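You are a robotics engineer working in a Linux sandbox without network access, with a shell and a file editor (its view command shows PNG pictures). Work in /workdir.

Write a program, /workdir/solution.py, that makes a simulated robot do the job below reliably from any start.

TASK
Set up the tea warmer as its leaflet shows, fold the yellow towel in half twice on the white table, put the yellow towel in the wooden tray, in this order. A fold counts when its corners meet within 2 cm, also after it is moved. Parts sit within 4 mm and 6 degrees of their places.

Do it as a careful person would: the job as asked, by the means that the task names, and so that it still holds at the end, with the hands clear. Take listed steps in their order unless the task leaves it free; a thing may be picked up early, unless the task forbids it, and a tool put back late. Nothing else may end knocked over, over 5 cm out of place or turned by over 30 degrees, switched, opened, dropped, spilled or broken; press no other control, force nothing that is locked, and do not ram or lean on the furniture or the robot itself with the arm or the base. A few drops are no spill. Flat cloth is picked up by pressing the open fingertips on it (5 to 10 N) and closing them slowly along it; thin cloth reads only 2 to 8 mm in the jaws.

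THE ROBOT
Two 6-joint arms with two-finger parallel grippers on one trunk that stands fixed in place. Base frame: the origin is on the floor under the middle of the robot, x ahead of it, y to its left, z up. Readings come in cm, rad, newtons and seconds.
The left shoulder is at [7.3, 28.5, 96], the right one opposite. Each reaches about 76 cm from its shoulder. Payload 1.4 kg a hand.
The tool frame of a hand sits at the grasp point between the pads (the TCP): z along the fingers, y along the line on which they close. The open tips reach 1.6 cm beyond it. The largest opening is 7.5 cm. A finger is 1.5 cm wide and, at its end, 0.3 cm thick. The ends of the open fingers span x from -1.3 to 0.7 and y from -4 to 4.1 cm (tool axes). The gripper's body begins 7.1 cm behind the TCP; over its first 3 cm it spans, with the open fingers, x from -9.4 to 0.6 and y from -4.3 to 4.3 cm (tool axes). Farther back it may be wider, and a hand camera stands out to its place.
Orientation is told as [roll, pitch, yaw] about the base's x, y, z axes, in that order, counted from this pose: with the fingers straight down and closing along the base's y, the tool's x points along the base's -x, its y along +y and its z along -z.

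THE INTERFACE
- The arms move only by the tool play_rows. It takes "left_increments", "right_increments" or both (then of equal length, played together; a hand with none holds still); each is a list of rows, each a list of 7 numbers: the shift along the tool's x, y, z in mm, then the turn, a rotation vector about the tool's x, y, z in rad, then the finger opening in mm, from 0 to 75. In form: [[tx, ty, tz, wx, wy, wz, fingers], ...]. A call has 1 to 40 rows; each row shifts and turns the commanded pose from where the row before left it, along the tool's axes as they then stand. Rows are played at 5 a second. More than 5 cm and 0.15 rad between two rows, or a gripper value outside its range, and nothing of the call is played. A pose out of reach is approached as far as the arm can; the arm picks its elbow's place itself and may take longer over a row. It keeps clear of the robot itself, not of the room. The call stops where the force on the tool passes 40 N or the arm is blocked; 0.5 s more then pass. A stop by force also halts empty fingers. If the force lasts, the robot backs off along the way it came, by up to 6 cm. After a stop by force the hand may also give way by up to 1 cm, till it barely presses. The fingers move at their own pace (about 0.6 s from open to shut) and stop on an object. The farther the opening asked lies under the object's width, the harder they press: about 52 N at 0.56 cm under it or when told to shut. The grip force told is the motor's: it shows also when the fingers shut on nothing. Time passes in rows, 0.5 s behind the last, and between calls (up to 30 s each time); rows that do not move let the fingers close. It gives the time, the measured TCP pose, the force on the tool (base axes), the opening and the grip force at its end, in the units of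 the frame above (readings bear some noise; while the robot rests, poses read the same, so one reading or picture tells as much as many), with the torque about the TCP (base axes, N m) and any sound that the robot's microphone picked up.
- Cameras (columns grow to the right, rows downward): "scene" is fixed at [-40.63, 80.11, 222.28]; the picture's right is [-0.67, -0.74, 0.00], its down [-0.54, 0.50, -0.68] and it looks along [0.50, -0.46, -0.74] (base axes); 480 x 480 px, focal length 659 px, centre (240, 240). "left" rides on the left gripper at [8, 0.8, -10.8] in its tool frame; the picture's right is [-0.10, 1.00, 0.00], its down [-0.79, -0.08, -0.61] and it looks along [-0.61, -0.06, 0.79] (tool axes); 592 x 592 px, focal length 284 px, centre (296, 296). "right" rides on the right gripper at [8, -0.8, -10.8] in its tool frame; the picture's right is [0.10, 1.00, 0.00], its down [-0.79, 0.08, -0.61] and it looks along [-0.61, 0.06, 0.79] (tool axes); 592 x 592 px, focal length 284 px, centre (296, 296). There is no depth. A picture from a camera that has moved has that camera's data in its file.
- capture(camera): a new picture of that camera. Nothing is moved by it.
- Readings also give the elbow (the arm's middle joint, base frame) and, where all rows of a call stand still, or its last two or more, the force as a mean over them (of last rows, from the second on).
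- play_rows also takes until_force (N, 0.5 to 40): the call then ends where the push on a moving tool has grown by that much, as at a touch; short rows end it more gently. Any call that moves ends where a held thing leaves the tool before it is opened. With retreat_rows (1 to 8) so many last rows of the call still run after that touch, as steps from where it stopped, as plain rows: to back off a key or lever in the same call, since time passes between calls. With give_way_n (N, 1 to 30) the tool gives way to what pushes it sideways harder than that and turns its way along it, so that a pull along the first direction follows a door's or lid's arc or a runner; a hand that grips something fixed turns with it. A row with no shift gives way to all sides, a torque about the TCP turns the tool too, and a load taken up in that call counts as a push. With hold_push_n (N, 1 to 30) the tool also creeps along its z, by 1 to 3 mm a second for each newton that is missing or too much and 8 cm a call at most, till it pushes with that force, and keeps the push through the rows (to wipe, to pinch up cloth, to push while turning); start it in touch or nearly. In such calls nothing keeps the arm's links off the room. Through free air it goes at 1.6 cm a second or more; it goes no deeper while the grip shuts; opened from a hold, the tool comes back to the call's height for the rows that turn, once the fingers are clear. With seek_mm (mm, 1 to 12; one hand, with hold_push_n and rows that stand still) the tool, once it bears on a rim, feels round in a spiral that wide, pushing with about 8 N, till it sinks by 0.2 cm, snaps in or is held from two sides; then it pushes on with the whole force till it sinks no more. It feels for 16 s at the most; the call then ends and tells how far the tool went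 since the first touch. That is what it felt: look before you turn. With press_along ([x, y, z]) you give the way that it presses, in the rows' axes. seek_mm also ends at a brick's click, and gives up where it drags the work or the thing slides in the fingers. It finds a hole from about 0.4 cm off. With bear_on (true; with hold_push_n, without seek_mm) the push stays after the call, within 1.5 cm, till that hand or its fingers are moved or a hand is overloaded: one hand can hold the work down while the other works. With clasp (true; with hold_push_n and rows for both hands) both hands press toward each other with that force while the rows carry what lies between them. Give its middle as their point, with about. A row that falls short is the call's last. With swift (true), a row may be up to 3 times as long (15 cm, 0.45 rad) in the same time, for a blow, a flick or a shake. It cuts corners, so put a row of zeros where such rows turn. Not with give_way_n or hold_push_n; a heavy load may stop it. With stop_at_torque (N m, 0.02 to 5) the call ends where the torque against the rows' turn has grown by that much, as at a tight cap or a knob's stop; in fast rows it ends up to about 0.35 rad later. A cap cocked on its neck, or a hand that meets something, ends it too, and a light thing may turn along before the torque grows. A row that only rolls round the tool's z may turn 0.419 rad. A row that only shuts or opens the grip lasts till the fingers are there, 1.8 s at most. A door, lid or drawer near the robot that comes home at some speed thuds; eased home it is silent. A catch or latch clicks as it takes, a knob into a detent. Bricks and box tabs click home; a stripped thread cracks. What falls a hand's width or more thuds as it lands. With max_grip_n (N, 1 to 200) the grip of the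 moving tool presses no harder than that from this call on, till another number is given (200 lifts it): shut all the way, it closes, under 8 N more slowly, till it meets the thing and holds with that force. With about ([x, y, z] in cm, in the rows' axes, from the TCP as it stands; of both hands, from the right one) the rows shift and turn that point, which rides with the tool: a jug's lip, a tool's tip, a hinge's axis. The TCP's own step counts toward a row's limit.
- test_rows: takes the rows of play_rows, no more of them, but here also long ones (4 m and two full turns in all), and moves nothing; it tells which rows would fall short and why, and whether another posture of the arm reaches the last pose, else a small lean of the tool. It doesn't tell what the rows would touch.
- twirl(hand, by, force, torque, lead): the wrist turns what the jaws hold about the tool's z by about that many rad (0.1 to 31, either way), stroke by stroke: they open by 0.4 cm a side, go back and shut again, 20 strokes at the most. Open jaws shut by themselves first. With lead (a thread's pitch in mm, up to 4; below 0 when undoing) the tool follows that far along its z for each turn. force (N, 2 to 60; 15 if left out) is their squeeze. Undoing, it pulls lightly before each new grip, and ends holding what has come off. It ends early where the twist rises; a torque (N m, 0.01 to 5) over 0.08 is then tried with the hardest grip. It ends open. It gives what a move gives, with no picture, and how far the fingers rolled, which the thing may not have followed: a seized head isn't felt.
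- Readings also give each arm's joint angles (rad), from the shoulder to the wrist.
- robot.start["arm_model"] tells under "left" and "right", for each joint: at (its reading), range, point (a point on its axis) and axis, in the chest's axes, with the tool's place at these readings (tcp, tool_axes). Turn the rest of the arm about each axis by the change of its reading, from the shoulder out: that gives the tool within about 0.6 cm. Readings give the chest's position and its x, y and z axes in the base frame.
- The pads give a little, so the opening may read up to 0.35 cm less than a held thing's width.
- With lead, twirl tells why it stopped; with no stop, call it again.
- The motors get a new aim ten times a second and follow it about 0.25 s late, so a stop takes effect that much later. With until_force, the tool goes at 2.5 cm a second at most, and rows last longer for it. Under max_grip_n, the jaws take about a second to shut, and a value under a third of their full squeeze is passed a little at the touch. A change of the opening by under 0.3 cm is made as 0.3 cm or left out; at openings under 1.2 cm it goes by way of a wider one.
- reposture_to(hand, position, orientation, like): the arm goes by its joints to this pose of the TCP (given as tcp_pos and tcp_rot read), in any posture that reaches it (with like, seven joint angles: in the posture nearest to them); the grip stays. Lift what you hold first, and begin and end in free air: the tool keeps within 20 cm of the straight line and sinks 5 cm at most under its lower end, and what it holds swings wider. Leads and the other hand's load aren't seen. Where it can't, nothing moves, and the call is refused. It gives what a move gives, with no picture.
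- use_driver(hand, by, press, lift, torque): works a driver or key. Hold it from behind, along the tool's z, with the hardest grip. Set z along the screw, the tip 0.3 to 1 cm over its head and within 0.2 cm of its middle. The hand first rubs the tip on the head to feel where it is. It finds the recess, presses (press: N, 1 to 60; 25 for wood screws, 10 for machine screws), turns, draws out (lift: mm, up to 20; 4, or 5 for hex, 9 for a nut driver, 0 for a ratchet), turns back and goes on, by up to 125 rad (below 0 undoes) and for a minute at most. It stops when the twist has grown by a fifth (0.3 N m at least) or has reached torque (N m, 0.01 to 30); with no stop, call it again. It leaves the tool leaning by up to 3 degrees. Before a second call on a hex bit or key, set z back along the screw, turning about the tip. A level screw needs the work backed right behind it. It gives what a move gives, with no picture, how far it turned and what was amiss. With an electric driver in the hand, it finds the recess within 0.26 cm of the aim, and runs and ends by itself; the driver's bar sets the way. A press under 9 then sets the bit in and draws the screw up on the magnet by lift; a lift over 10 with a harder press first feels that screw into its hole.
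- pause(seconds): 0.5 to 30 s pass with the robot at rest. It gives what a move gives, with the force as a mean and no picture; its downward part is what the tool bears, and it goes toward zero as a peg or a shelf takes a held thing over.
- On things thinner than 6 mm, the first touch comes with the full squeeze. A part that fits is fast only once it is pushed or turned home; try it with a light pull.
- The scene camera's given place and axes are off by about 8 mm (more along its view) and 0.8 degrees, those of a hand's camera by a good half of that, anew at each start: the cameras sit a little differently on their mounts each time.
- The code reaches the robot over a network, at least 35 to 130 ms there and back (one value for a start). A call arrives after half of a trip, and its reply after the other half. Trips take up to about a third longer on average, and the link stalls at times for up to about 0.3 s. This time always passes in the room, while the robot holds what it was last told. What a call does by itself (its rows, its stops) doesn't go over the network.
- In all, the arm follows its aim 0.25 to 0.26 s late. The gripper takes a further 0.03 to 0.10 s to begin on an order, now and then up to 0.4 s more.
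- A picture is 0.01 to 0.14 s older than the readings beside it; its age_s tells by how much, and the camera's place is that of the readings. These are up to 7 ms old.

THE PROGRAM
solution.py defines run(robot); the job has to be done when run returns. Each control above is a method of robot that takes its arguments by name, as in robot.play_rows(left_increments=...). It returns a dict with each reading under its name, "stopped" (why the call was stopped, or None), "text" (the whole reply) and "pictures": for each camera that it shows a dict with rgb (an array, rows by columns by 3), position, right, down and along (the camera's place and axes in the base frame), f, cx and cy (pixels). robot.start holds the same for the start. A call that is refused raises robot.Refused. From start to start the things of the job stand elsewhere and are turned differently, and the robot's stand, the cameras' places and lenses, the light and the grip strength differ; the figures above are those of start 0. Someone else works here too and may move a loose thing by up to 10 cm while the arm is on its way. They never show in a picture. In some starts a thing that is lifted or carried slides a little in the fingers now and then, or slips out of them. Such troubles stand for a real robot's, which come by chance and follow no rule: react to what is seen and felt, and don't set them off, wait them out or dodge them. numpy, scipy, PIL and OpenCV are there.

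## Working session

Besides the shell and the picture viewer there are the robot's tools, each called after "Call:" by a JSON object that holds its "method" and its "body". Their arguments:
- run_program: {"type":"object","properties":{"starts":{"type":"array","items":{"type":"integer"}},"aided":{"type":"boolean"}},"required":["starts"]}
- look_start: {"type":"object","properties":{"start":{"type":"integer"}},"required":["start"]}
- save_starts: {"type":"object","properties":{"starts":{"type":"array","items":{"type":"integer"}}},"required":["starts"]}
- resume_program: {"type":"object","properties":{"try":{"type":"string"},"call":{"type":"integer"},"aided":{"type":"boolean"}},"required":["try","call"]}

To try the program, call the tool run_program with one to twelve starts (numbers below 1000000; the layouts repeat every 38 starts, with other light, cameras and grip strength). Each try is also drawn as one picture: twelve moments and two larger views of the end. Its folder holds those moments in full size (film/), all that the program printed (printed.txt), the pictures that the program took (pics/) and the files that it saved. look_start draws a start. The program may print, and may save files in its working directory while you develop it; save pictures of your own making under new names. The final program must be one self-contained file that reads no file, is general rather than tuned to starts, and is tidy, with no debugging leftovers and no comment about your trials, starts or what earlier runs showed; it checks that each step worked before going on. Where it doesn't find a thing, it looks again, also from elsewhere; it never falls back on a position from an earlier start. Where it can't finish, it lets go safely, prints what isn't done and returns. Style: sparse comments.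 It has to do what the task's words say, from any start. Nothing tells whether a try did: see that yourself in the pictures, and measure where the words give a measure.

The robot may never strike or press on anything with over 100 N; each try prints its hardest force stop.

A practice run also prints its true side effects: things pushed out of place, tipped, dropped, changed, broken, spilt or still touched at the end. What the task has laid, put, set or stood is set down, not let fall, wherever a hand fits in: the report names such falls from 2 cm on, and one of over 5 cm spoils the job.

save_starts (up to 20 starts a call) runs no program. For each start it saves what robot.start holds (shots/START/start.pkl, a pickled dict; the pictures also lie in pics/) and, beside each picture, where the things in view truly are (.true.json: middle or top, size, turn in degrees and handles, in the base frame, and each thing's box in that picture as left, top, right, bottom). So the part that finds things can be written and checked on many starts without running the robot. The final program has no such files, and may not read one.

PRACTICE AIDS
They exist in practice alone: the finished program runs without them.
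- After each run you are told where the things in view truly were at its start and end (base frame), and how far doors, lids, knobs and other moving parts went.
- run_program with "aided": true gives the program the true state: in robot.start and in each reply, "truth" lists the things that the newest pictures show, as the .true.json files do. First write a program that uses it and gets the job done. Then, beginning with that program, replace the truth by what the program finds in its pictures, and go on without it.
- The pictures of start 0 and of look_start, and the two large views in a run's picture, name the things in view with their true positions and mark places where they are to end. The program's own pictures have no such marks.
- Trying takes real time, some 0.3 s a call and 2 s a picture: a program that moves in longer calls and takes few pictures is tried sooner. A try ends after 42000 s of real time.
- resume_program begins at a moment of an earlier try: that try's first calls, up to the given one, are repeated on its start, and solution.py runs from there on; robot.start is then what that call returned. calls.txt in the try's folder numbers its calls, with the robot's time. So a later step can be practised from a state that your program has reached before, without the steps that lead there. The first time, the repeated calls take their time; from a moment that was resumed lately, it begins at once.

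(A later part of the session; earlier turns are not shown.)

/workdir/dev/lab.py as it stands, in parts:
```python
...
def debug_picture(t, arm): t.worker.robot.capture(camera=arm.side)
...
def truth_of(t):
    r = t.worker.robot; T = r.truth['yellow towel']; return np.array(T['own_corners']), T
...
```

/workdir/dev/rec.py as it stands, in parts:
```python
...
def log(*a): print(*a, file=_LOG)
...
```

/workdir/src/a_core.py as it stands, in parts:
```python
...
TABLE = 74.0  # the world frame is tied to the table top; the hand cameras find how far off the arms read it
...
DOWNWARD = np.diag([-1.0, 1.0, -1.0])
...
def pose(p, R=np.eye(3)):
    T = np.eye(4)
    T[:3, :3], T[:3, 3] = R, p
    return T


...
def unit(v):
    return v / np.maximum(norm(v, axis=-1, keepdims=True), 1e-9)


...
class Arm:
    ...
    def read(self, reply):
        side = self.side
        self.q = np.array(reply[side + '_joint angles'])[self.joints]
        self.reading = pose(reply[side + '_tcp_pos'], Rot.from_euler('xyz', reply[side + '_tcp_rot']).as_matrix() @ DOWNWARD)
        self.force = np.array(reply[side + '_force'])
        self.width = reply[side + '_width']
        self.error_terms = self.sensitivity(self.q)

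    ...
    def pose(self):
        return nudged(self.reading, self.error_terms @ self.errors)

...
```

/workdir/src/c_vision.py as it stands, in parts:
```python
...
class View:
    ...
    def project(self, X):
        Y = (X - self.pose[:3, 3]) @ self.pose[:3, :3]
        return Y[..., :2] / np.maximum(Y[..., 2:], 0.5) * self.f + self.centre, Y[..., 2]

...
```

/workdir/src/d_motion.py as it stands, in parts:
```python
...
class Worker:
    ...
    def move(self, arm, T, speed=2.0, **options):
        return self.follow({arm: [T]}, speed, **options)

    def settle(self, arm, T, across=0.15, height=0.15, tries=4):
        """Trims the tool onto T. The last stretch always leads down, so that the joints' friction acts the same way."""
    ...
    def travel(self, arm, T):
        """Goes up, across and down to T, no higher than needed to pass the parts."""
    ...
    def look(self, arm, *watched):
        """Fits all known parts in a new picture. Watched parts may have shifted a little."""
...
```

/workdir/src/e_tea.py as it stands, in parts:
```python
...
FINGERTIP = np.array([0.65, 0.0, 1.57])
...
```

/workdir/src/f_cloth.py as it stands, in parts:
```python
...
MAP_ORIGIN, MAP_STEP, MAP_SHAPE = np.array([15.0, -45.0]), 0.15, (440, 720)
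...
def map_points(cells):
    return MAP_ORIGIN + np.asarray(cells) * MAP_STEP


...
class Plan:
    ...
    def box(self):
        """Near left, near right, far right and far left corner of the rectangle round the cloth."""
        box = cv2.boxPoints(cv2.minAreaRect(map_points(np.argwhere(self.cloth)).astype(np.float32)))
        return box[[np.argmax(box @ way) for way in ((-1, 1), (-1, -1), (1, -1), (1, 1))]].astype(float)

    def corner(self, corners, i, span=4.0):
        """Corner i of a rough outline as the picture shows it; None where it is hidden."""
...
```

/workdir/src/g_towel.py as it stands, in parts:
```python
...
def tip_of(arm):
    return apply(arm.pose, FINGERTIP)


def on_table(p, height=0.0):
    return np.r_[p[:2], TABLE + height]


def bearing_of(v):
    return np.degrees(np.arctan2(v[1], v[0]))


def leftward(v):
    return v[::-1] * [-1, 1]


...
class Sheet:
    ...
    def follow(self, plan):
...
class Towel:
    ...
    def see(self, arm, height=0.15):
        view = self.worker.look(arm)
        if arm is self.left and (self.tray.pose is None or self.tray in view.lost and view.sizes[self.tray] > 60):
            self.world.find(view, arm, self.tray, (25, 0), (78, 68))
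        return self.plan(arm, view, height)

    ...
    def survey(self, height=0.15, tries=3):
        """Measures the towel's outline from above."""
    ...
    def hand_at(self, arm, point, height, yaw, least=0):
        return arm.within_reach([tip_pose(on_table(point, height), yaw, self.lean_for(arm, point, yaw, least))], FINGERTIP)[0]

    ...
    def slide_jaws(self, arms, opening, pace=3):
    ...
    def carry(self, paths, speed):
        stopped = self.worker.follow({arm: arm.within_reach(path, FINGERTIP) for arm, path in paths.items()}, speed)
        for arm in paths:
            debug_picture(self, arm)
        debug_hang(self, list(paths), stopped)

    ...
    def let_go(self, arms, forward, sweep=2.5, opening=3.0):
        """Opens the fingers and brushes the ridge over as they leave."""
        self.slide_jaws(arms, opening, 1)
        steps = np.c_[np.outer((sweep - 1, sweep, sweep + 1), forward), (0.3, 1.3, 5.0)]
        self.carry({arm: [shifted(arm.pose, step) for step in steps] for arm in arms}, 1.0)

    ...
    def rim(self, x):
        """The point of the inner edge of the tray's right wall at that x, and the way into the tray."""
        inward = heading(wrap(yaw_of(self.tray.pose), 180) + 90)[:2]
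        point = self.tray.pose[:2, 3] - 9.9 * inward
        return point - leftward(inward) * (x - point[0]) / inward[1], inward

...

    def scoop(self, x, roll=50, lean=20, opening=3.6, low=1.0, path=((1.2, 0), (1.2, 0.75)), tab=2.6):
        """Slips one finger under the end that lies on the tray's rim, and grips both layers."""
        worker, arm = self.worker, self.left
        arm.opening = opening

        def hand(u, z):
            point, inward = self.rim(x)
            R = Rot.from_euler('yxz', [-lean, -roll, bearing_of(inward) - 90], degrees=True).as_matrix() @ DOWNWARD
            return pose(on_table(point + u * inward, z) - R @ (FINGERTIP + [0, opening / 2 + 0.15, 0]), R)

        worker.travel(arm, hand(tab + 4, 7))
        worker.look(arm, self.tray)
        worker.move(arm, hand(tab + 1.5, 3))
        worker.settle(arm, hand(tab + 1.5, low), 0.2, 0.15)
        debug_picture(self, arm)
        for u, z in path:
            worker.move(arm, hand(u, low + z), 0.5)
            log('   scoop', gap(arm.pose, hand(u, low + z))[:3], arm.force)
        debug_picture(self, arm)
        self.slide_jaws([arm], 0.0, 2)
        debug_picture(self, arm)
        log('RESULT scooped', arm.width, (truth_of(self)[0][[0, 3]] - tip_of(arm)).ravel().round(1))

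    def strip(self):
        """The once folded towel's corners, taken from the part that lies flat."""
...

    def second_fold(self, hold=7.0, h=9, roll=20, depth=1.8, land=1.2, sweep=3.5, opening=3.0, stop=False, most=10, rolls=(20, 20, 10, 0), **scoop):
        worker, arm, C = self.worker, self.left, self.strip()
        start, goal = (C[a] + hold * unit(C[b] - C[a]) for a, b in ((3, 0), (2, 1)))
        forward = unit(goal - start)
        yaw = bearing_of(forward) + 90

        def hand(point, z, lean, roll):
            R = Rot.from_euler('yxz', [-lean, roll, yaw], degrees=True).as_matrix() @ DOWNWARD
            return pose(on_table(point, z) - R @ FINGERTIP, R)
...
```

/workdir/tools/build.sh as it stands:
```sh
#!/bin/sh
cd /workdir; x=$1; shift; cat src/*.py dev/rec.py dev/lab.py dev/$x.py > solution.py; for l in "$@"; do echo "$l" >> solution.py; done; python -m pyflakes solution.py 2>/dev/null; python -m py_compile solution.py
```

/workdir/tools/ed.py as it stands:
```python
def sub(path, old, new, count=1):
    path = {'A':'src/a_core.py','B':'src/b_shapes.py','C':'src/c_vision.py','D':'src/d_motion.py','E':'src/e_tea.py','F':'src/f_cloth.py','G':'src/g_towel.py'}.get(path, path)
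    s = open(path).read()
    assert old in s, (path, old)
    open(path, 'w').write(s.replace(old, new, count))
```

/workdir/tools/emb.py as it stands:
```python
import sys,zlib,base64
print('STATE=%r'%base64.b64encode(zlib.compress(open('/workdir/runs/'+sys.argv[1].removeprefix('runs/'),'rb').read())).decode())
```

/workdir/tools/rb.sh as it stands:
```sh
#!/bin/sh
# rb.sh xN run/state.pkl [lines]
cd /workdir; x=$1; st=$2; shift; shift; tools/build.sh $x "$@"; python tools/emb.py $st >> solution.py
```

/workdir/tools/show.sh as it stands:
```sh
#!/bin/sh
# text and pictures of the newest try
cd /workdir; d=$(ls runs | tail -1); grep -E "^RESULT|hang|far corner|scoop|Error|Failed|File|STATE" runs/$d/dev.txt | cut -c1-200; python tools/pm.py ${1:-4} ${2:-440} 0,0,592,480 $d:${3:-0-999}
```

View /workdir/view/m.png

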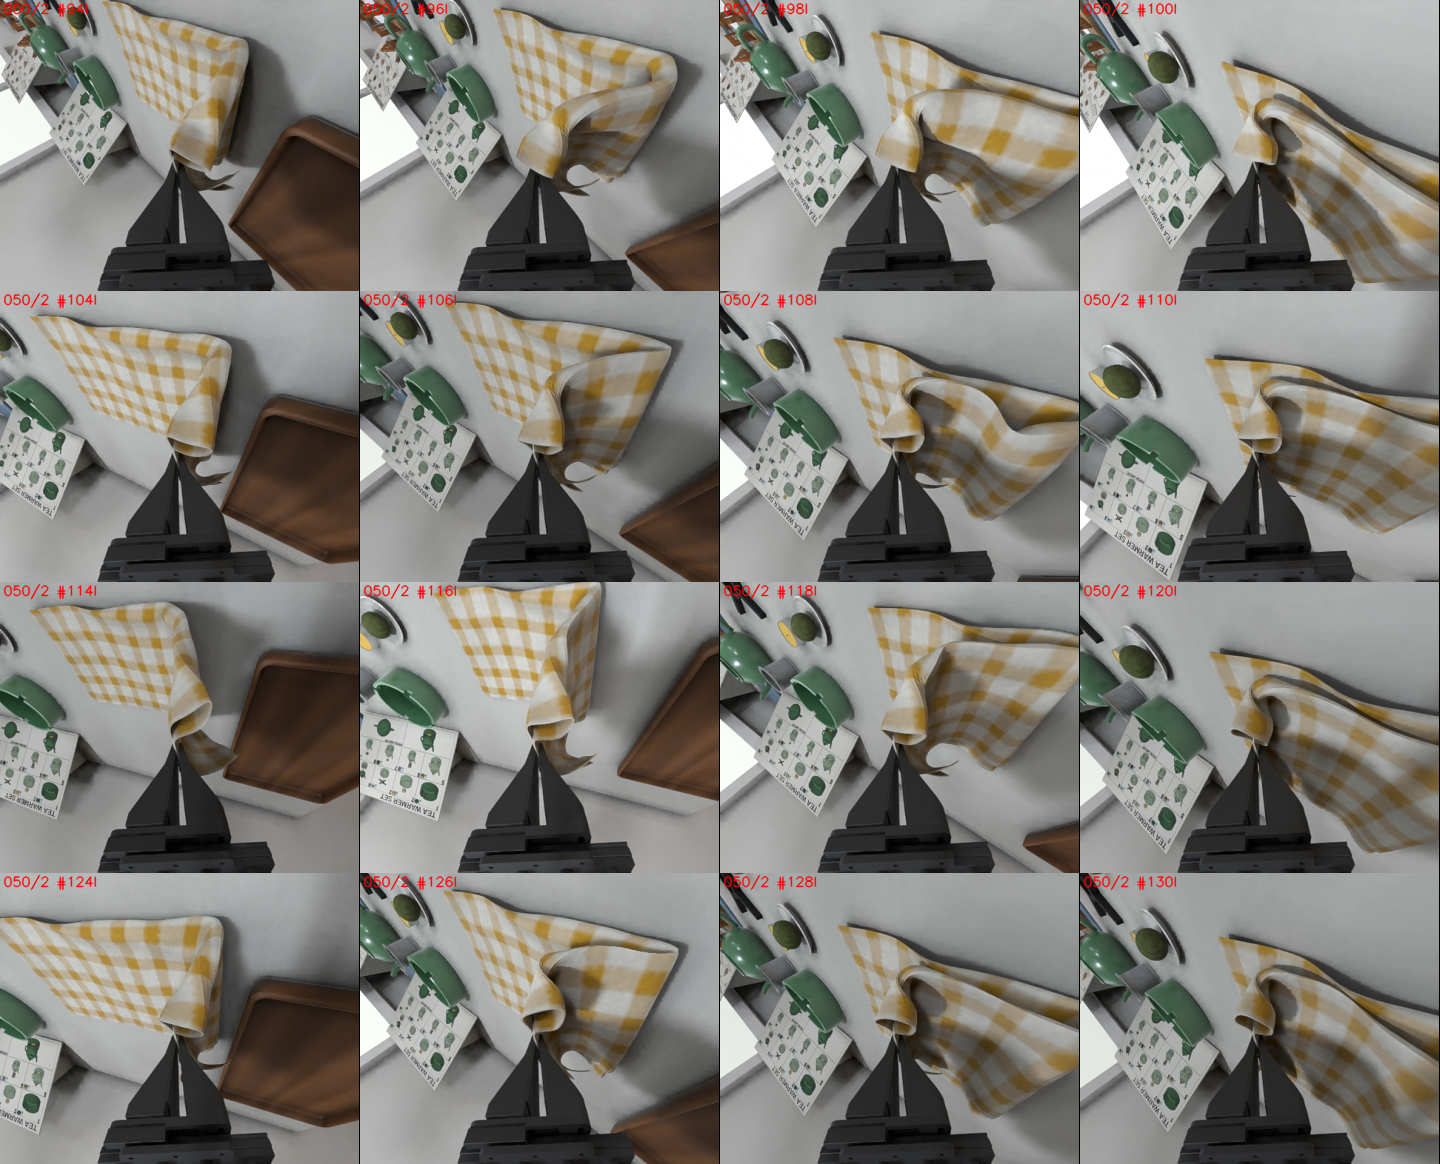

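```bash
cd /workdir && python - <<'EOF'
p='/workdir/src/g_towel.py'; s=open(p).read()
i=s.index("    def second_fold(")
s=s[:i]+'''    def second_fold(self, hold=8.7, h=9, lag=-40, roll=0, depth=1.8, land=1.5, sweep=3.5, opening=3.0, lean=20, pull=0, aside=0.0, **scoop):
        worker, arm, C = self.worker, self.left, self.strip()
        start, goal = (C[a] + hold * unit(C[b] - C[a]) for a, b in ((3, 0), (2, 1)))
        forward = unit(goal - start)
        yaw = bearing_of(forward) + 90

        def hand(point, z, roll):
            R = Rot.from_euler('yxz', [-lean, roll, yaw], degrees=True).as_matrix() @ DOWNWARD
            return pose(on_table(point, z) - R @ FINGERTIP, R)

        self.scoop(start[0], lean=lean, **scoop)
        start = tip_of(arm)[:2] - forward * pull
        C = C - forward * pull
        self.carry({arm: [hand(start + forward * pull, 5, -50), hand(start, 6, -50), hand(start + forward * 2, h - 1, lag), hand(start + forward * 6, h, lag), hand(start + forward * 18, h - 1, lag)]}, 1.5)
        plan = self.see(arm, 0.4)
        for i in (1, 2):
            seen = plan.corner(C, i, 6.0)
            log('   far corner', C[i], seen, truth_of(self)[0][[1, 2]].ravel())
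            C[i] = C[i] if seen is None else seen
        goal = C[2] + (hold + aside) * unit(C[1] - C[2]) - forward * depth
        self.carry({arm: [hand(goal - forward * 5, 4.5, lag), hand(goal - forward * 1.5, 2.5, lag)]}, 1.0)
        self.carry({arm: [hand(goal - forward * 0.5, 2.2, roll), hand(goal, land, roll)]}, 1.0)
        worker.move(arm, hand(goal, land, roll), 0.5)
        log('RESULT landed', (tip_of(arm) - on_table(goal)).round(1), arm.width, (truth_of(self)[0] - on_table(goal)).ravel().round(1))
        self.let_go([arm], forward, sweep, opening)
        C[[0, 3]] = (C[[0, 3]] + C[[1, 2]]) / 2
        self.corners = C
'''
open(p,'w').write(s)
EOF
tools/rb.sh x13 045_start2/state1.pkl "V=(None,dict())"
```

```text
(no output)
```

Call:
{"method": "resume_program", "body": {"try": "045_start2", "call": 77, "aided": true}}

```text
start 2: the program ran to its end; ended at 178 s after 27 calls; force stops 0; side effects: none; picture: runs/051_start2/film.png
truly, at the start (base frame, cm): green tea warmer middle [54.0, -24.5, 76.5], turned -45.0 degrees; tealight middle [42.3, -26.7, 74.8], turned -85.0 degrees; cross grate middle [37.0, -39.5, 74.6], turned -41.0 degrees; green teapot middle [51.7, -51.4, 78.4], turned -172.0 degrees; ginger piece middle [34.2, -28.8, 74.8], turned -87.0 degrees; steel infuser middle [51.6, -36.6, 77.0], turned -94.0 degrees; blooming tea ball middle [39.9, -19.5, 76.0], turned -99.0 degrees; green teapot lid middle [35.8, -56.7, 75.9], turned -76.0 degrees; yellow towel middle [51.5, 2.9, 74.1], its own corners [[35.4, 21.2, 74.2], [36.6, -15.0, 74.3], [66.7, -14.9, 74.1], [65.5, 21.4, 74.1]], 100% lying open; white table top [56.5, -8.0, 74.0], turned -90.0 degrees; towel tray top [52.9, 33.0, 74.5], turned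 -1.0 degrees; little dish middle [39.9, -19.5, 74.6], turned -99.0 degrees; gingerbread roof middle [31.5, -80.5, 75.2], turned 0.0 degrees; lower tree half middle [45.5, -76.1, 78.7], turned -90.0 degrees; gingerbread fence middle [40.5, -80.5, 76.9], turned -90.0 degrees; wooden tray middle [52.9, 33.0, 75.2], turned -1.0 degrees
truly, at the end (base frame, cm): green tea warmer middle [54.0, -24.5, 76.5], turned -45.0 degrees; tealight middle [42.3, -26.7, 74.8], turned -85.0 degrees; cross grate middle [37.0, -39.5, 74.6], turned -41.0 degrees; green teapot middle [51.7, -51.4, 78.4], turned -172.0 degrees; ginger piece middle [34.2, -28.8, 74.8], turned -87.0 degrees; steel infuser middle [51.6, -36.6, 77.0], turned -94.0 degrees; blooming tea ball middle [39.9, -19.5, 76.0], turned -99.0 degrees; green teapot lid middle [35.8, -56.7, 75.9], turned -76.0 degrees; yellow towel middle [43.6, -1.8, 74.5], its own corners [[50.5, -11.4, 74.5], [51.3, -8.4, 74.1], [51.4, -9.4, 74.1], [50.9, -11.0, 74.3]], 28% lying open; white table top [56.5, -8.0, 74.0], turned -90.0 degrees; towel tray top [52.9, 33.0, 74.5], turned -1.0 degrees; little dish middle [39.9, -19.5, 74.6], turned -99.0 degrees; wooden tray middle [52.9, 33.0, 75.2], turned -1.0 degrees
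```

```bash
cd /workdir && tools/show.sh 4 360 90-999
```

```text
RESULT variant (None, {})
RESULT strip [ 37.   23.3  37.  -11.1  52.2 -11.1  52.2  22.9] [49.6 25.7 51.3 -8.4 51.4 -9.4 50.2 24.9]
   scoop [0.06 0.22 0.25] [ 0.1  1.8 -0.2]
   scoop [0.03 0.08 0.08] [ 1.1  0.7 -0.3]
RESULT scooped 0.24 [5.9 2.7 0.2 6.7 0.8 1.4]
   hang 93 [43.4  5.1  8.2] [0.24]  [  4.4   5.1   7.5   7.9 -13.5   0.1   7.9 -14.5   0.2   5.6   4.3   7.1]
   far corner [ 37.05 -11.1 ] [ 37.21 -10.76] [51.3 -8.4 74.1 51.3 -9.4 74.2]
   far corner [ 52.2 -11.1] [51.9  -9.91] [51.3 -8.4 74.1 51.3 -9.4 74.2]
   hang 96 [43.3 -7.1  2.4] [0.24]  [ 5.8  4.1  2.   8.  -1.3  0.1  8.  -2.3  0.1  7.  -0.1  4.6]
   hang 98 [43.6 -8.7  1.9] [0.24]  [ 6.6 -0.8  4.1  7.7  0.3  0.1  7.7 -0.7  0.2  7.  -1.7  2.6]
RESULT landed [ 0.3 -0.2  1.8] 0.24 [ 7.  -1.   4.   8.1  0.2  0.1  8.1 -0.8  0.2  7.4 -1.9  2.4]
   hang 102 [ 42.9 -13.3   6.1] [3.05]  [7.6 1.9 0.5 8.4 4.9 0.1 8.5 3.9 0.1 8.  2.3 0.3]
RESULT fold2 # 104 0-3 [-0.4 -0.4  0.2] 1-2 [-0.1  1.   0. ] 0-1 [-0.8 -3.   0.4] 3-2 [-0.5 -1.6  0.2] max 3.1 top 76.5 open 0.28
STATE state2.pkl call 104
```

View /workdir/view/m.png

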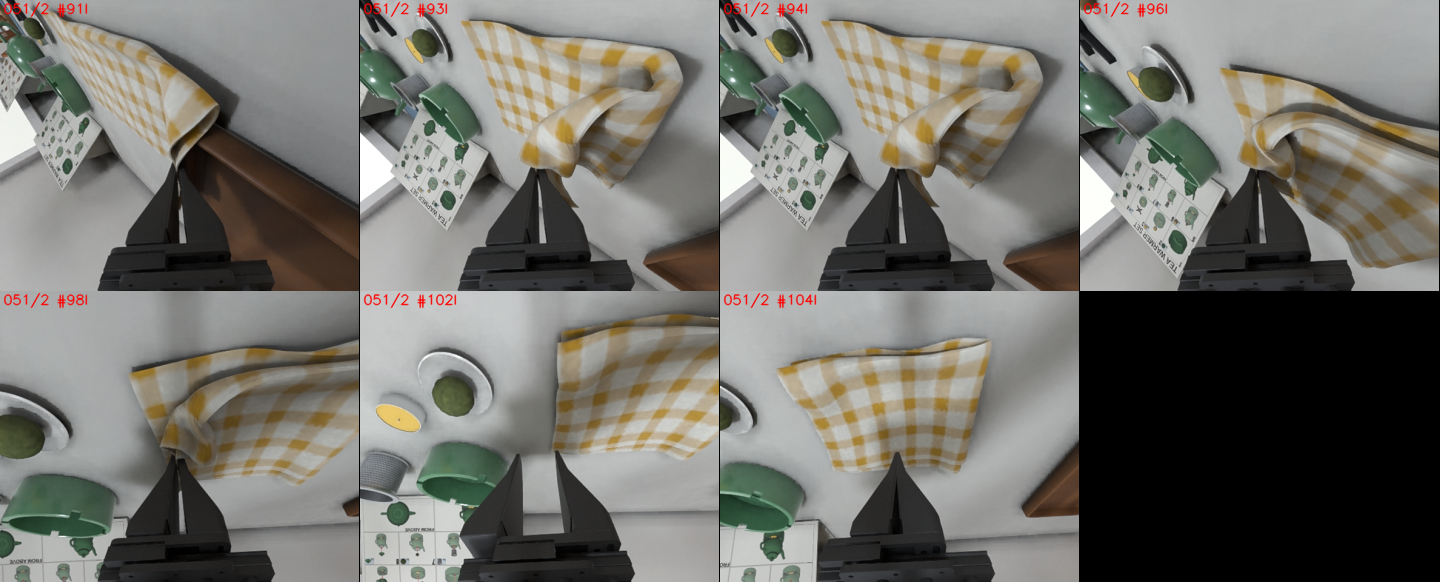

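```bash
cd /workdir && sed -i 's/depth=1.8, land=1.5/depth=4.0, land=1.5/' src/g_towel.py && tools/rb.sh x13 045_start12/state1.pkl "V=(None,dict(roll=-25, sweep=4.5))"
```

```text
(no output)
```

Call:
{"method": "resume_program", "body": {"try": "045_start12", "call": 88, "aided": true}}

```text
start 12: the program ran to its end; ended at 205 s after 25 calls; force stops 0; side effects: none; picture: runs/052_start12/film.png
truly, at the start (base frame, cm): green tea warmer middle [44.0, -24.5, 76.5], turned -45.0 degrees; tealight middle [32.3, -27.3, 74.8], turned -89.0 degrees; cross grate middle [28.0, -36.6, 74.6], turned -45.0 degrees; green teapot middle [41.5, -46.5, 78.4], turned 179.0 degrees; ginger piece middle [23.8, -34.6, 74.8], turned -93.0 degrees; steel infuser middle [43.0, -35.5, 77.0], turned -90.0 degrees; blooming tea ball middle [27.8, -19.6, 76.0], turned -93.0 degrees; green teapot lid middle [25.7, -55.0, 75.9], turned -112.0 degrees; yellow towel middle [41.5, 2.9, 74.1], its own corners [[25.4, 21.2, 74.2], [26.6, -15.0, 74.3], [56.7, -14.9, 74.1], [55.5, 21.4, 74.1]], 100% lying open; white table top [46.5, -8.0, 74.0], turned -90.0 degrees; towel tray top [44.8, 32.6, 74.5], turned 0.0 degrees; little dish middle [27.8, -19.6, 74.6], turned -93.0 degrees; teapot leaflet middle [63.9, -38.0, 85.4], turned -90.0 degrees; wooden tray middle [44.8, 32.6, 75.2], turned 0.0 degrees
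truly, at the end (base frame, cm): green tea warmer middle [44.0, -24.5, 76.5], turned -45.0 degrees; tealight middle [32.3, -27.3, 74.8], turned -89.0 degrees; cross grate middle [28.0, -36.6, 74.6], turned -45.0 degrees; green teapot middle [41.5, -46.5, 78.4], turned 179.0 degrees; ginger piece middle [23.8, -34.6, 74.8], turned -93.0 degrees; steel infuser middle [43.0, -35.5, 77.0], turned -90.0 degrees; blooming tea ball middle [27.8, -19.6, 76.0], turned -93.0 degrees; green teapot lid middle [25.7, -55.0, 75.9], turned -112.0 degrees; yellow towel middle [36.2, -0.8, 74.6], its own corners [[42.3, -9.4, 74.8], [43.9, -9.2, 74.1], [44.0, -10.1, 74.2], [42.8, -9.1, 74.6]], 28% lying open; white table top [46.5, -8.0, 74.0], turned -90.0 degrees; little dish middle [27.8, -19.6, 74.6], turned -93.0 degrees; wooden tray middle [44.8, 32.6, 75.2], turned 0.0 degrees; teapot leaflet middle [63.9, -38.0, 85.4], turned -90.0 degrees; lower tree half middle [35.5, -76.1, 78.7], turned -90.0 degrees
```

```bash
cd /workdir && tools/show.sh 4 360 90-999
```

```text
RESULT variant (None, {'roll': -25, 'sweep': 4.5})
RESULT strip [ 28.4  23.4  29.2 -11.7  44.4 -11.4  43.6  23.3] [ 42.6  25.1  43.9  -9.5  44.1 -10.4  42.9  23.4]
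   scoop [ 0.03 -0.07  0.26] [-0.4 -0.5 -0.9]
   scoop [-0.2  -0.02 -0.02] [ 0.4  0.6 -0.6]
RESULT scooped 0.21 [ 7.4  1.6  0.4  7.8 -0.2  1.1]
   hang 102 [35.2  5.4  8. ] [0.21]  [  7.    2.7   8.3   8.7 -14.6   0.1   8.8 -15.5   0.2   7.6   1.2   8. ]
   far corner [ 29.18 -11.72] [ 29.47 -11.09] [ 43.9  -9.2  74.1  44.  -10.1  74.2]
   far corner [ 44.36 -11.4 ] [43.85 -9.91] [ 43.9  -9.2  74.1  44.  -10.1  74.2]
   hang 105 [35.4 -5.1  2.5] [0.21]  [ 7.3  1.8  3.9  8.5 -4.1  0.1  8.6 -5.   0.2  7.6 -0.9  3.8]
   hang 107 [35.  -6.7  1.5] [0.21]  [ 7.3  0.4  3.8  8.9 -2.5  0.1  9.  -3.4  0.2  7.5 -1.6  2.6]
RESULT landed [-0.  -0.1  1.6] 0.21 [ 7.3  0.3  3.7  8.8 -2.6  0.1  8.9 -3.5  0.2  7.5 -1.8  2.5]
   hang 111 [ 35.1 -12.1   5.9] [3.0]  [7.2 2.7 0.8 8.8 2.9 0.1 8.9 2.  0.2 7.7 3.  0.6]
RESULT fold2 # 113 0-3 [-0.5 -0.3  0.2] 1-2 [-0.1  0.9 -0.1] 0-1 [-1.6 -0.2  0.7] 3-2 [-1.2  1.   0.4] max 1.9 top 77.2 open 0.28
STATE state2.pkl call 113
```

View /workdir/view/m.png

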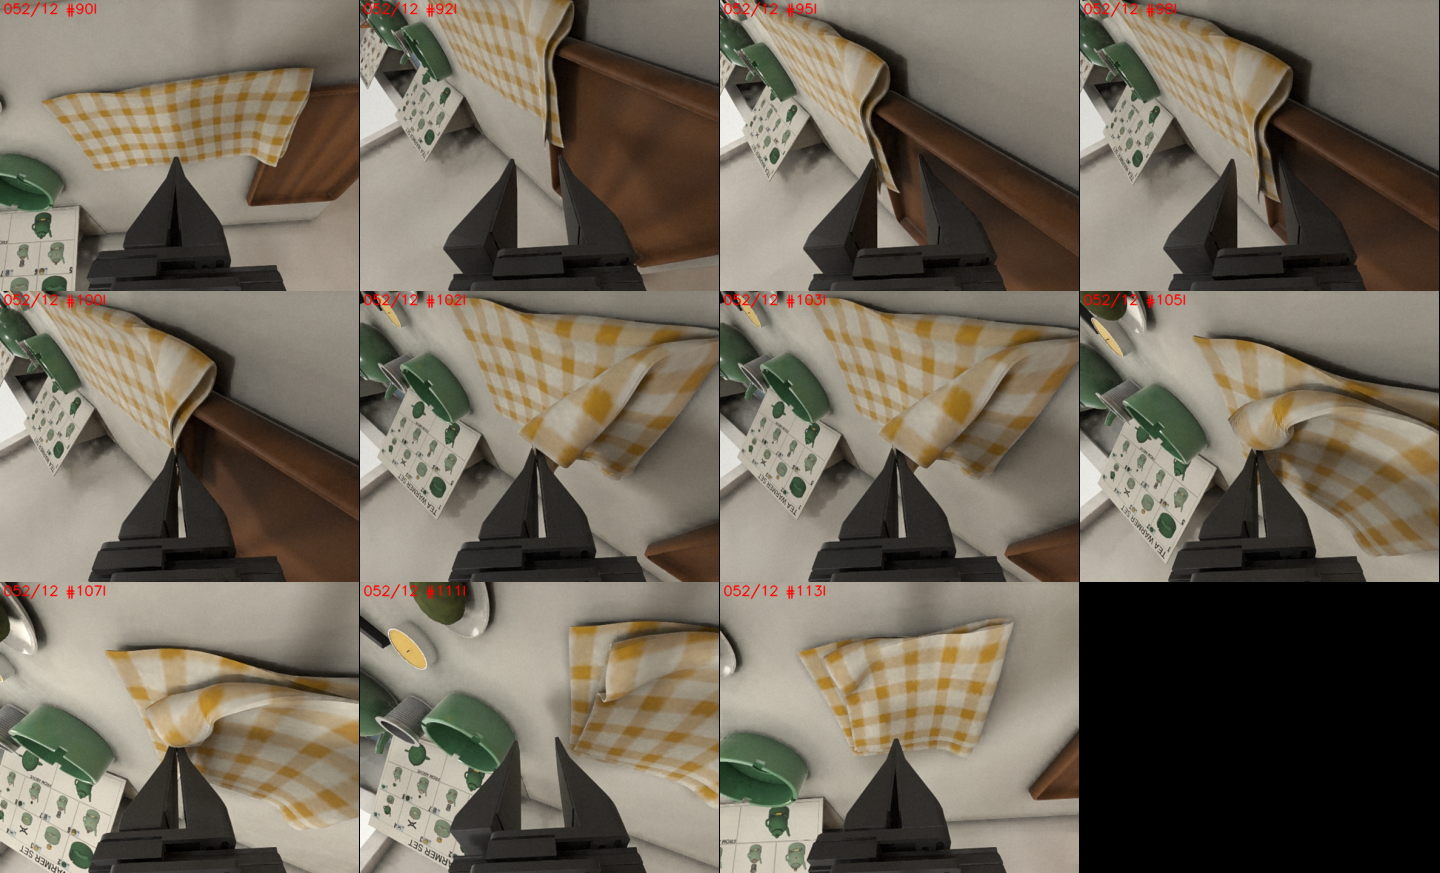

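```bash
cd /workdir && python - <<'EOF'
p='/workdir/src/g_towel.py'; s=open(p).read()
i=s.index("    def scoop(")
s=s[:i]+'''    def tab(self, corner):
        """Looks down on the end that juts over the tray's rim: the x of its open corner, and how far it juts."""
        arm = self.left
        point, inward = self.rim(corner - 1.5)
        self.worker.travel(arm, self.hand_at(arm, point - 3.5 * inward, 7, bearing_of(inward) - 180))
        view = self.worker.look(arm, self.tray)
        (point, inward), along, across = self.rim(corner), np.arange(-10, 5, 0.1), np.arange(0.2, 7, 0.1)
        places = point - along[:, None, None] * leftward(inward) + across[:, None] * inward
        u = view.project(np.insert(places, 2, TABLE + 2.3, axis=-1))[0]
        level = cv2.remap(view.image, (u - 0.5).astype(np.float32), None, cv2.INTER_LINEAR).mean(2)
        cv2.imwrite('tab.png', np.clip(level * 200, 0, 255).astype(np.uint8))
        juts = np.argmin(level > (np.percentile(level[:, :10], 80) + np.median(level[:, 45:])) / 2, axis=1) * 0.1 + 0.2
        end = along[np.flatnonzero(juts > 0.6).max()]
        jut = np.median(juts[abs(along - end + 7) < 1.2])
        log('RESULT tab', round(corner + end, 1), round(jut, 1), 'true', [(c[0], round((c[:2] - point) @ inward, 1)) for c in truth_of(self)[0][[0, 3]].tolist() for c in [np.array(c)]], juts[::10].round(1))
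        return corner + end, jut

    def scoop(self, x, jut, roll=50, lean=20, opening=3.6, low=1.0, deep=1.5):
        """Slips one finger under the end that lies on the tray's rim, and grips both layers."""
        worker, arm = self.worker, self.left
        arm.opening = opening

        def hand(u, z):
            point, inward = self.rim(x)
            R = Rot.from_euler('yxz', [-lean, -roll, bearing_of(inward) - 90], degrees=True).as_matrix() @ DOWNWARD
            return pose(on_table(point + u * inward, z) - R @ (FINGERTIP + [0, opening / 2 + 0.15, 0]), R)

        worker.travel(arm, hand(jut + 4, 7))
        worker.look(arm, self.tray)
        worker.move(arm, hand(jut + 1.5, 3))
        worker.settle(arm, hand(jut + 1.5, low), 0.2, 0.15)
        worker.follow({arm: [hand(1.0, low), hand(0.8, 3.0), hand(jut - 1.4 - deep, 3.1)]}, 0.5)
        debug_picture(self, arm)
        self.slide_jaws([arm], 0.0, 2)
        debug_picture(self, arm)
        log('RESULT scooped', arm.width, (truth_of(self)[0][[0, 3]] - tip_of(arm)).ravel().round(1))

    def strip(self):
        """The once folded towel's corners, taken from the part that lies flat."""
        plan = self.survey(0.4, 1)
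        point, inward = self.rim(self.corners[:, 0].mean())
        plan.cloth &= (map_points(np.moveaxis(np.indices(MAP_SHAPE), 0, -1)) - point) @ inward < -9
        C = plan.box()
        left = unit(C[0] + C[3] - C[1] - C[2])
        C[[0, 3]] += np.outer((point - C[[0, 3]]) @ inward / (left @ inward), left)
        log('RESULT strip', C.ravel().round(1), truth_of(self)[0][:, :2].ravel())
        return C

    def second_fold(self, hold=7.2, h=9, lag=-45, roll=0, depth=5.0, land=1.5, sweep=5, opening=3.0, lean=20, pull=0, aside=0.0, **scoop):
        worker, arm, C = self.worker, self.left, self.strip()
        corner, jut = self.tab(C[3, 0] - 1)
        forward = unit(C[1] + C[2] - C[0] - C[3])
        yaw = bearing_of(forward) + 90

        def hand(point, z, roll):
            R = Rot.from_euler('yxz', [-lean, roll, yaw], degrees=True).as_matrix() @ DOWNWARD
            return pose(on_table(point, z) - R @ FINGERTIP, R)

        self.scoop(corner - hold, jut, lean=lean, **scoop)
        start = tip_of(arm)[:2] - forward * pull
        C = C - forward * pull
        self.carry({arm: [hand(start + forward * pull, 5.5, -50), hand(start, 6, -50), hand(start + forward * 2, h - 1, lag), hand(start + forward * 6, h, lag), hand(start + forward * 16, h - 1, lag)]}, 1.5)
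        plan = self.see(arm, 0.4)
        for i in (1, 2):
            seen = plan.corner(C, i, 6.0)
            log('   far corner', C[i], seen, truth_of(self)[0][[1, 2]].ravel())
            C[i] = C[i] if seen is None else seen
        goal = C[2] + (hold + aside) * unit(C[1] - C[2]) - forward * depth
        self.carry({arm: [hand(goal - forward * 5, 4.5, lag), hand(goal - forward * 1.5, 2.5, lag)]}, 1.0)
        self.carry({arm: [hand(goal - forward * 0.5, 2.2, roll), hand(goal, land, roll)]}, 1.0)
        worker.move(arm, hand(goal, land, roll), 0.5)
        log('RESULT landed', (tip_of(arm) - on_table(goal)).round(1), arm.width, (truth_of(self)[0] - on_table(goal)).ravel().round(1))
        self.let_go([arm], forward, sweep, opening)
        C[[0, 3]] = (C[[0, 3]] + C[[1, 2]]) / 2
        self.corners = C
'''
open(p,'w').write(s)
EOF
tools/rb.sh x13 045_start12/state1.pkl "V=(None,dict(roll=-10))"
```

```text
(no output)
```

Call:
{"method": "resume_program", "body": {"try": "045_start12", "call": 88, "aided": true}}

```text
start 12: the program ran to its end; ended at 178 s after 4 calls; force stops 0; side effects: none; picture: runs/053_start12/film.png
truly, at the start (base frame, cm): green tea warmer middle [44.0, -24.5, 76.5], turned -45.0 degrees; tealight middle [32.3, -27.3, 74.8], turned -89.0 degrees; cross grate middle [28.0, -36.6, 74.6], turned -45.0 degrees; green teapot middle [41.5, -46.5, 78.4], turned 179.0 degrees; ginger piece middle [23.8, -34.6, 74.8], turned -93.0 degrees; steel infuser middle [43.0, -35.5, 77.0], turned -90.0 degrees; blooming tea ball middle [27.8, -19.6, 76.0], turned -93.0 degrees; green teapot lid middle [25.7, -55.0, 75.9], turned -112.0 degrees; yellow towel middle [41.5, 2.9, 74.1], its own corners [[25.4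, 21.2, 74.2], [26.6, -15.0, 74.3], [56.7, -14.9, 74.1], [55.5, 21.4, 74.1]], 100% lying open; white table top [46.5, -8.0, 74.0], turned -90.0 degrees; towel tray top [44.8, 32.6, 74.5], turned 0.0 degrees; little dish middle [27.8, -19.6, 74.6], turned -93.0 degrees; teapot leaflet middle [63.9, -38.0, 85.4], turned -90.0 degrees; wooden tray middle [44.8, 32.6, 75.2], turned 0.0 degrees
truly, at the end (base frame, cm): green tea warmer middle [44.0, -24.5, 76.5], turned -45.0 degrees; tealight middle [32.3, -27.3, 74.8], turned -89.0 degrees; cross grate middle [28.0, -36.6, 74.6], turned -45.0 degrees; green teapot middle [41.5, -46.5, 78.4], turned 179.0 degrees; ginger piece middle [23.8, -34.6, 74.8], turned -93.0 degrees; steel infuser middle [43.0, -35.5, 77.0], turned -90.0 degrees; blooming tea ball middle [27.8, -19.6, 76.0], turned -93.0 degrees; green teapot lid middle [25.7, -55.0, 75.9], turned -112.0 degrees; yellow towel middle [36.1, 7.2, 74.6], its own corners [[42.6, 25.1, 76.3], [43.9, -9.5, 74.1], [44.1, -10.4, 74.2], [42.9, 23.4, 78.2]], 52% lying open; white table top [46.5, -8.0, 74.0], turned -90.0 degrees; wooden tray middle [44.8, 32.6, 75.2], turned 0.0 degrees; little dish middle [27.8, -19.6, 74.6], turned -93.0 degrees; teapot leaflet middle [63.9, -38.0, 85.4], turned -90.0 degrees; lower tree half middle [35.5, -76.1, 78.7], turned -90.0 degrees
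  return _methods._mean(a, axis=axis, dtype=dtype,
  ret = ret.dtype.type(ret / rcount)
    ~~~^^^^^^^^^^^^^^^^^^^^^^^^^^^^^^^^^^^^^^^^^^^^
ValueError: cannot convert float NaN to integer
```

```bash
cd /workdir && tools/show.sh 4 360 92-999
```

```text
RESULT variant (None, {'roll': -10})
RESULT strip [ 28.5  23.4  29.  -11.7  44.2 -11.5  43.7  23.3] [ 42.6  25.1  43.9  -9.5  44.1 -10.4  42.9  23.4]
RESULT tab 37.7 nan true [(np.float64(42.6), np.float64(1.7)), (np.float64(42.9), np.float64(0.0))] [1.6 0.8 0.7 0.7 1.8 0.6 0.5 0.4 0.4 0.3 0.4 0.2 0.2 0.2 0.2]
  File "solution.py", line 1866, in run
  File "solution.py", line 1734, in second_fold
    self.scoop(corner - hold, jut, lean=lean, **scoop)
  File "solution.py", line 1703, in scoop
  File "solution.py", line 882, in travel
  File "solution.py", line 74, in between
ValueError: cannot convert float NaN to integer
```

View /workdir/view/m.png

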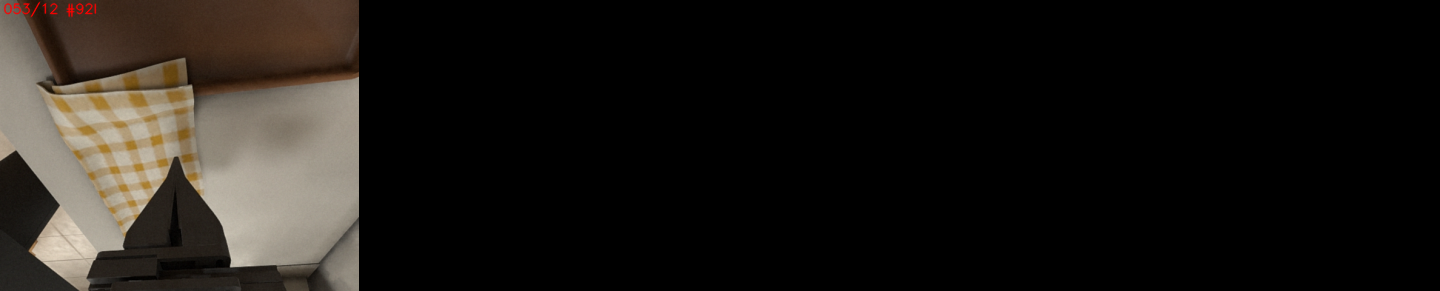

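```bash
cd /workdir && python - <<'EOF'
import sys; sys.path.insert(0,'tools')
from ed import sub
sub('G',"cv2.INTER_LINEAR).mean(2)\n","cv2.INTER_LINEAR)[..., 1]\n")
sub('G',"level > (np.percentile(level[:, :10], 80) + np.median(level[:, 45:])) / 2,","level > 1.8 * np.median(level[:, 45:]),")
sub('G',"np.arange(-10, 5, 0.1)","np.arange(-12, 5, 0.1)")
sub('G',"[(c[0], round((c[:2] - point) @ inward, 1)) for c in truth_of(self)[0][[0, 3]].tolist() for c in [np.array(c)]]","truth_of(self)[0][[0, 3], 0], (truth_of(self)[0][[0, 3], :2] - point) @ inward")
EOF
tools/rb.sh x13 045_start12/state1.pkl "V=(None,dict(roll=-10))"
```

```text
(no output)
```

Call:
{"method": "resume_program", "body": {"try": "045_start12", "call": 88, "aided": true}}

```text
start 12: the program ran to its end; ended at 213 s after 25 calls; force stops 0; side effects: none; picture: runs/054_start12/film.png
truly, at the start (base frame, cm): green tea warmer middle [44.0, -24.5, 76.5], turned -45.0 degrees; tealight middle [32.3, -27.3, 74.8], turned -89.0 degrees; cross grate middle [28.0, -36.6, 74.6], turned -45.0 degrees; green teapot middle [41.5, -46.5, 78.4], turned 179.0 degrees; ginger piece middle [23.8, -34.6, 74.8], turned -93.0 degrees; steel infuser middle [43.0, -35.5, 77.0], turned -90.0 degrees; blooming tea ball middle [27.8, -19.6, 76.0], turned -93.0 degrees; green teapot lid middle [25.7, -55.0, 75.9], turned -112.0 degrees; yellow towel middle [41.5, 2.9, 74.1], its own corners [[25.4, 21.2, 74.2], [26.6, -15.0, 74.3], [56.7, -14.9, 74.1], [55.5, 21.4, 74.1]], 100% lying open; white table top [46.5, -8.0, 74.0], turned -90.0 degrees; towel tray top [44.8, 32.6, 74.5], turned 0.0 degrees; little dish middle [27.8, -19.6, 74.6], turned -93.0 degrees; teapot leaflet middle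 [63.9, -38.0, 85.4], turned -90.0 degrees; wooden tray middle [44.8, 32.6, 75.2], turned 0.0 degrees
truly, at the end (base frame, cm): green tea warmer middle [44.0, -24.5, 76.5], turned -45.0 degrees; tealight middle [32.3, -27.3, 74.8], turned -89.0 degrees; cross grate middle [28.0, -36.6, 74.6], turned -45.0 degrees; green teapot middle [41.5, -46.5, 78.4], turned 179.0 degrees; ginger piece middle [23.8, -34.6, 74.8], turned -93.0 degrees; steel infuser middle [43.0, -35.5, 77.0], turned -90.0 degrees; blooming tea ball middle [27.8, -19.6, 76.0], turned -93.0 degrees; green teapot lid middle [25.7, -55.0, 75.9], turned -112.0 degrees; yellow towel middle [36.4, -1.3, 74.6], its own corners [[42.8, -9.8, 74.9], [43.9, -9.6, 74.1], [44.1, -10.5, 74.2], [43.5, -9.0, 74.6]], 28% lying open; white table top [46.5, -8.0, 74.0], turned -90.0 degrees; little dish middle [27.8, -19.6, 74.6], turned -93.0 degrees; wooden tray middle [44.8, 32.6, 75.2], turned 0.0 degrees; teapot leaflet middle [63.9, -38.0, 85.4], turned -90.0 degrees; lower tree half middle [35.5, -76.1, 78.7], turned -90.0 degrees
```

```bash
cd /workdir && tools/show.sh 4 360 94-999
```

```text
RESULT variant (None, {'roll': -10})
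RESULT strip [ 28.5  23.4  29.2 -11.7  44.4 -11.4  43.6  23.3] [ 42.6  25.1  43.9  -9.5  44.1 -10.4  42.9  23.4]
RESULT tab 43.2 2.0 true [42.6 42.9] [1.87 0.17] [1.4 1.9 1.9 1.9 1.  2.  2.1 0.8 0.7 0.7 0.6 0.5 0.6 0.2 0.2 0.2 0.2]
RESULT scooped 0.23 [5.7 3.3 0.4 6.2 2.2 0.3]
   hang 102 [36.1  5.2  8.1] [0.23]  [  5.5   3.7   8.5   7.8 -14.7   0.1   8.  -15.6   0.2   6.    2.7   7.8]
   far corner [ 29.18 -11.72] None [ 43.9  -9.5  74.1  44.1 -10.4  74.2]
   far corner [ 44.36 -11.4 ] [ 43.91 -10.21] [ 43.9  -9.5  74.1  44.1 -10.4  74.2]
   hang 105 [36.8 -4.4  2.5] [0.23]  [ 6.3  2.6  4.   7.1 -5.1  0.1  7.2 -6.   0.2  6.6  0.9  4.1]
   hang 107 [36.9 -6.2  1.8] [0.25]  [ 6.3  0.   4.4  7.  -3.3  0.1  7.2 -4.2  0.2  6.3 -1.4  3.1]
RESULT landed [ 0.2 -0.3  1.7] 0.25 [ 6.5 -0.5  4.3  7.3 -3.6  0.1  7.4 -4.5  0.2  6.5 -1.9  2.9]
   hang 111 [ 36.4 -11.6   5.6] [3.04]  [6.4 1.8 0.9 7.5 2.  0.1 7.7 1.1 0.2 7.1 2.6 0.6]
RESULT fold2 # 113 0-3 [-0.7 -0.8  0.3] 1-2 [-0.2  0.9 -0.1] 0-1 [-1.1 -0.2  0.8] 3-2 [-0.6  1.5  0.4] max 1.7 top 76.8 open 0.28
STATE state2.pkl call 113
```

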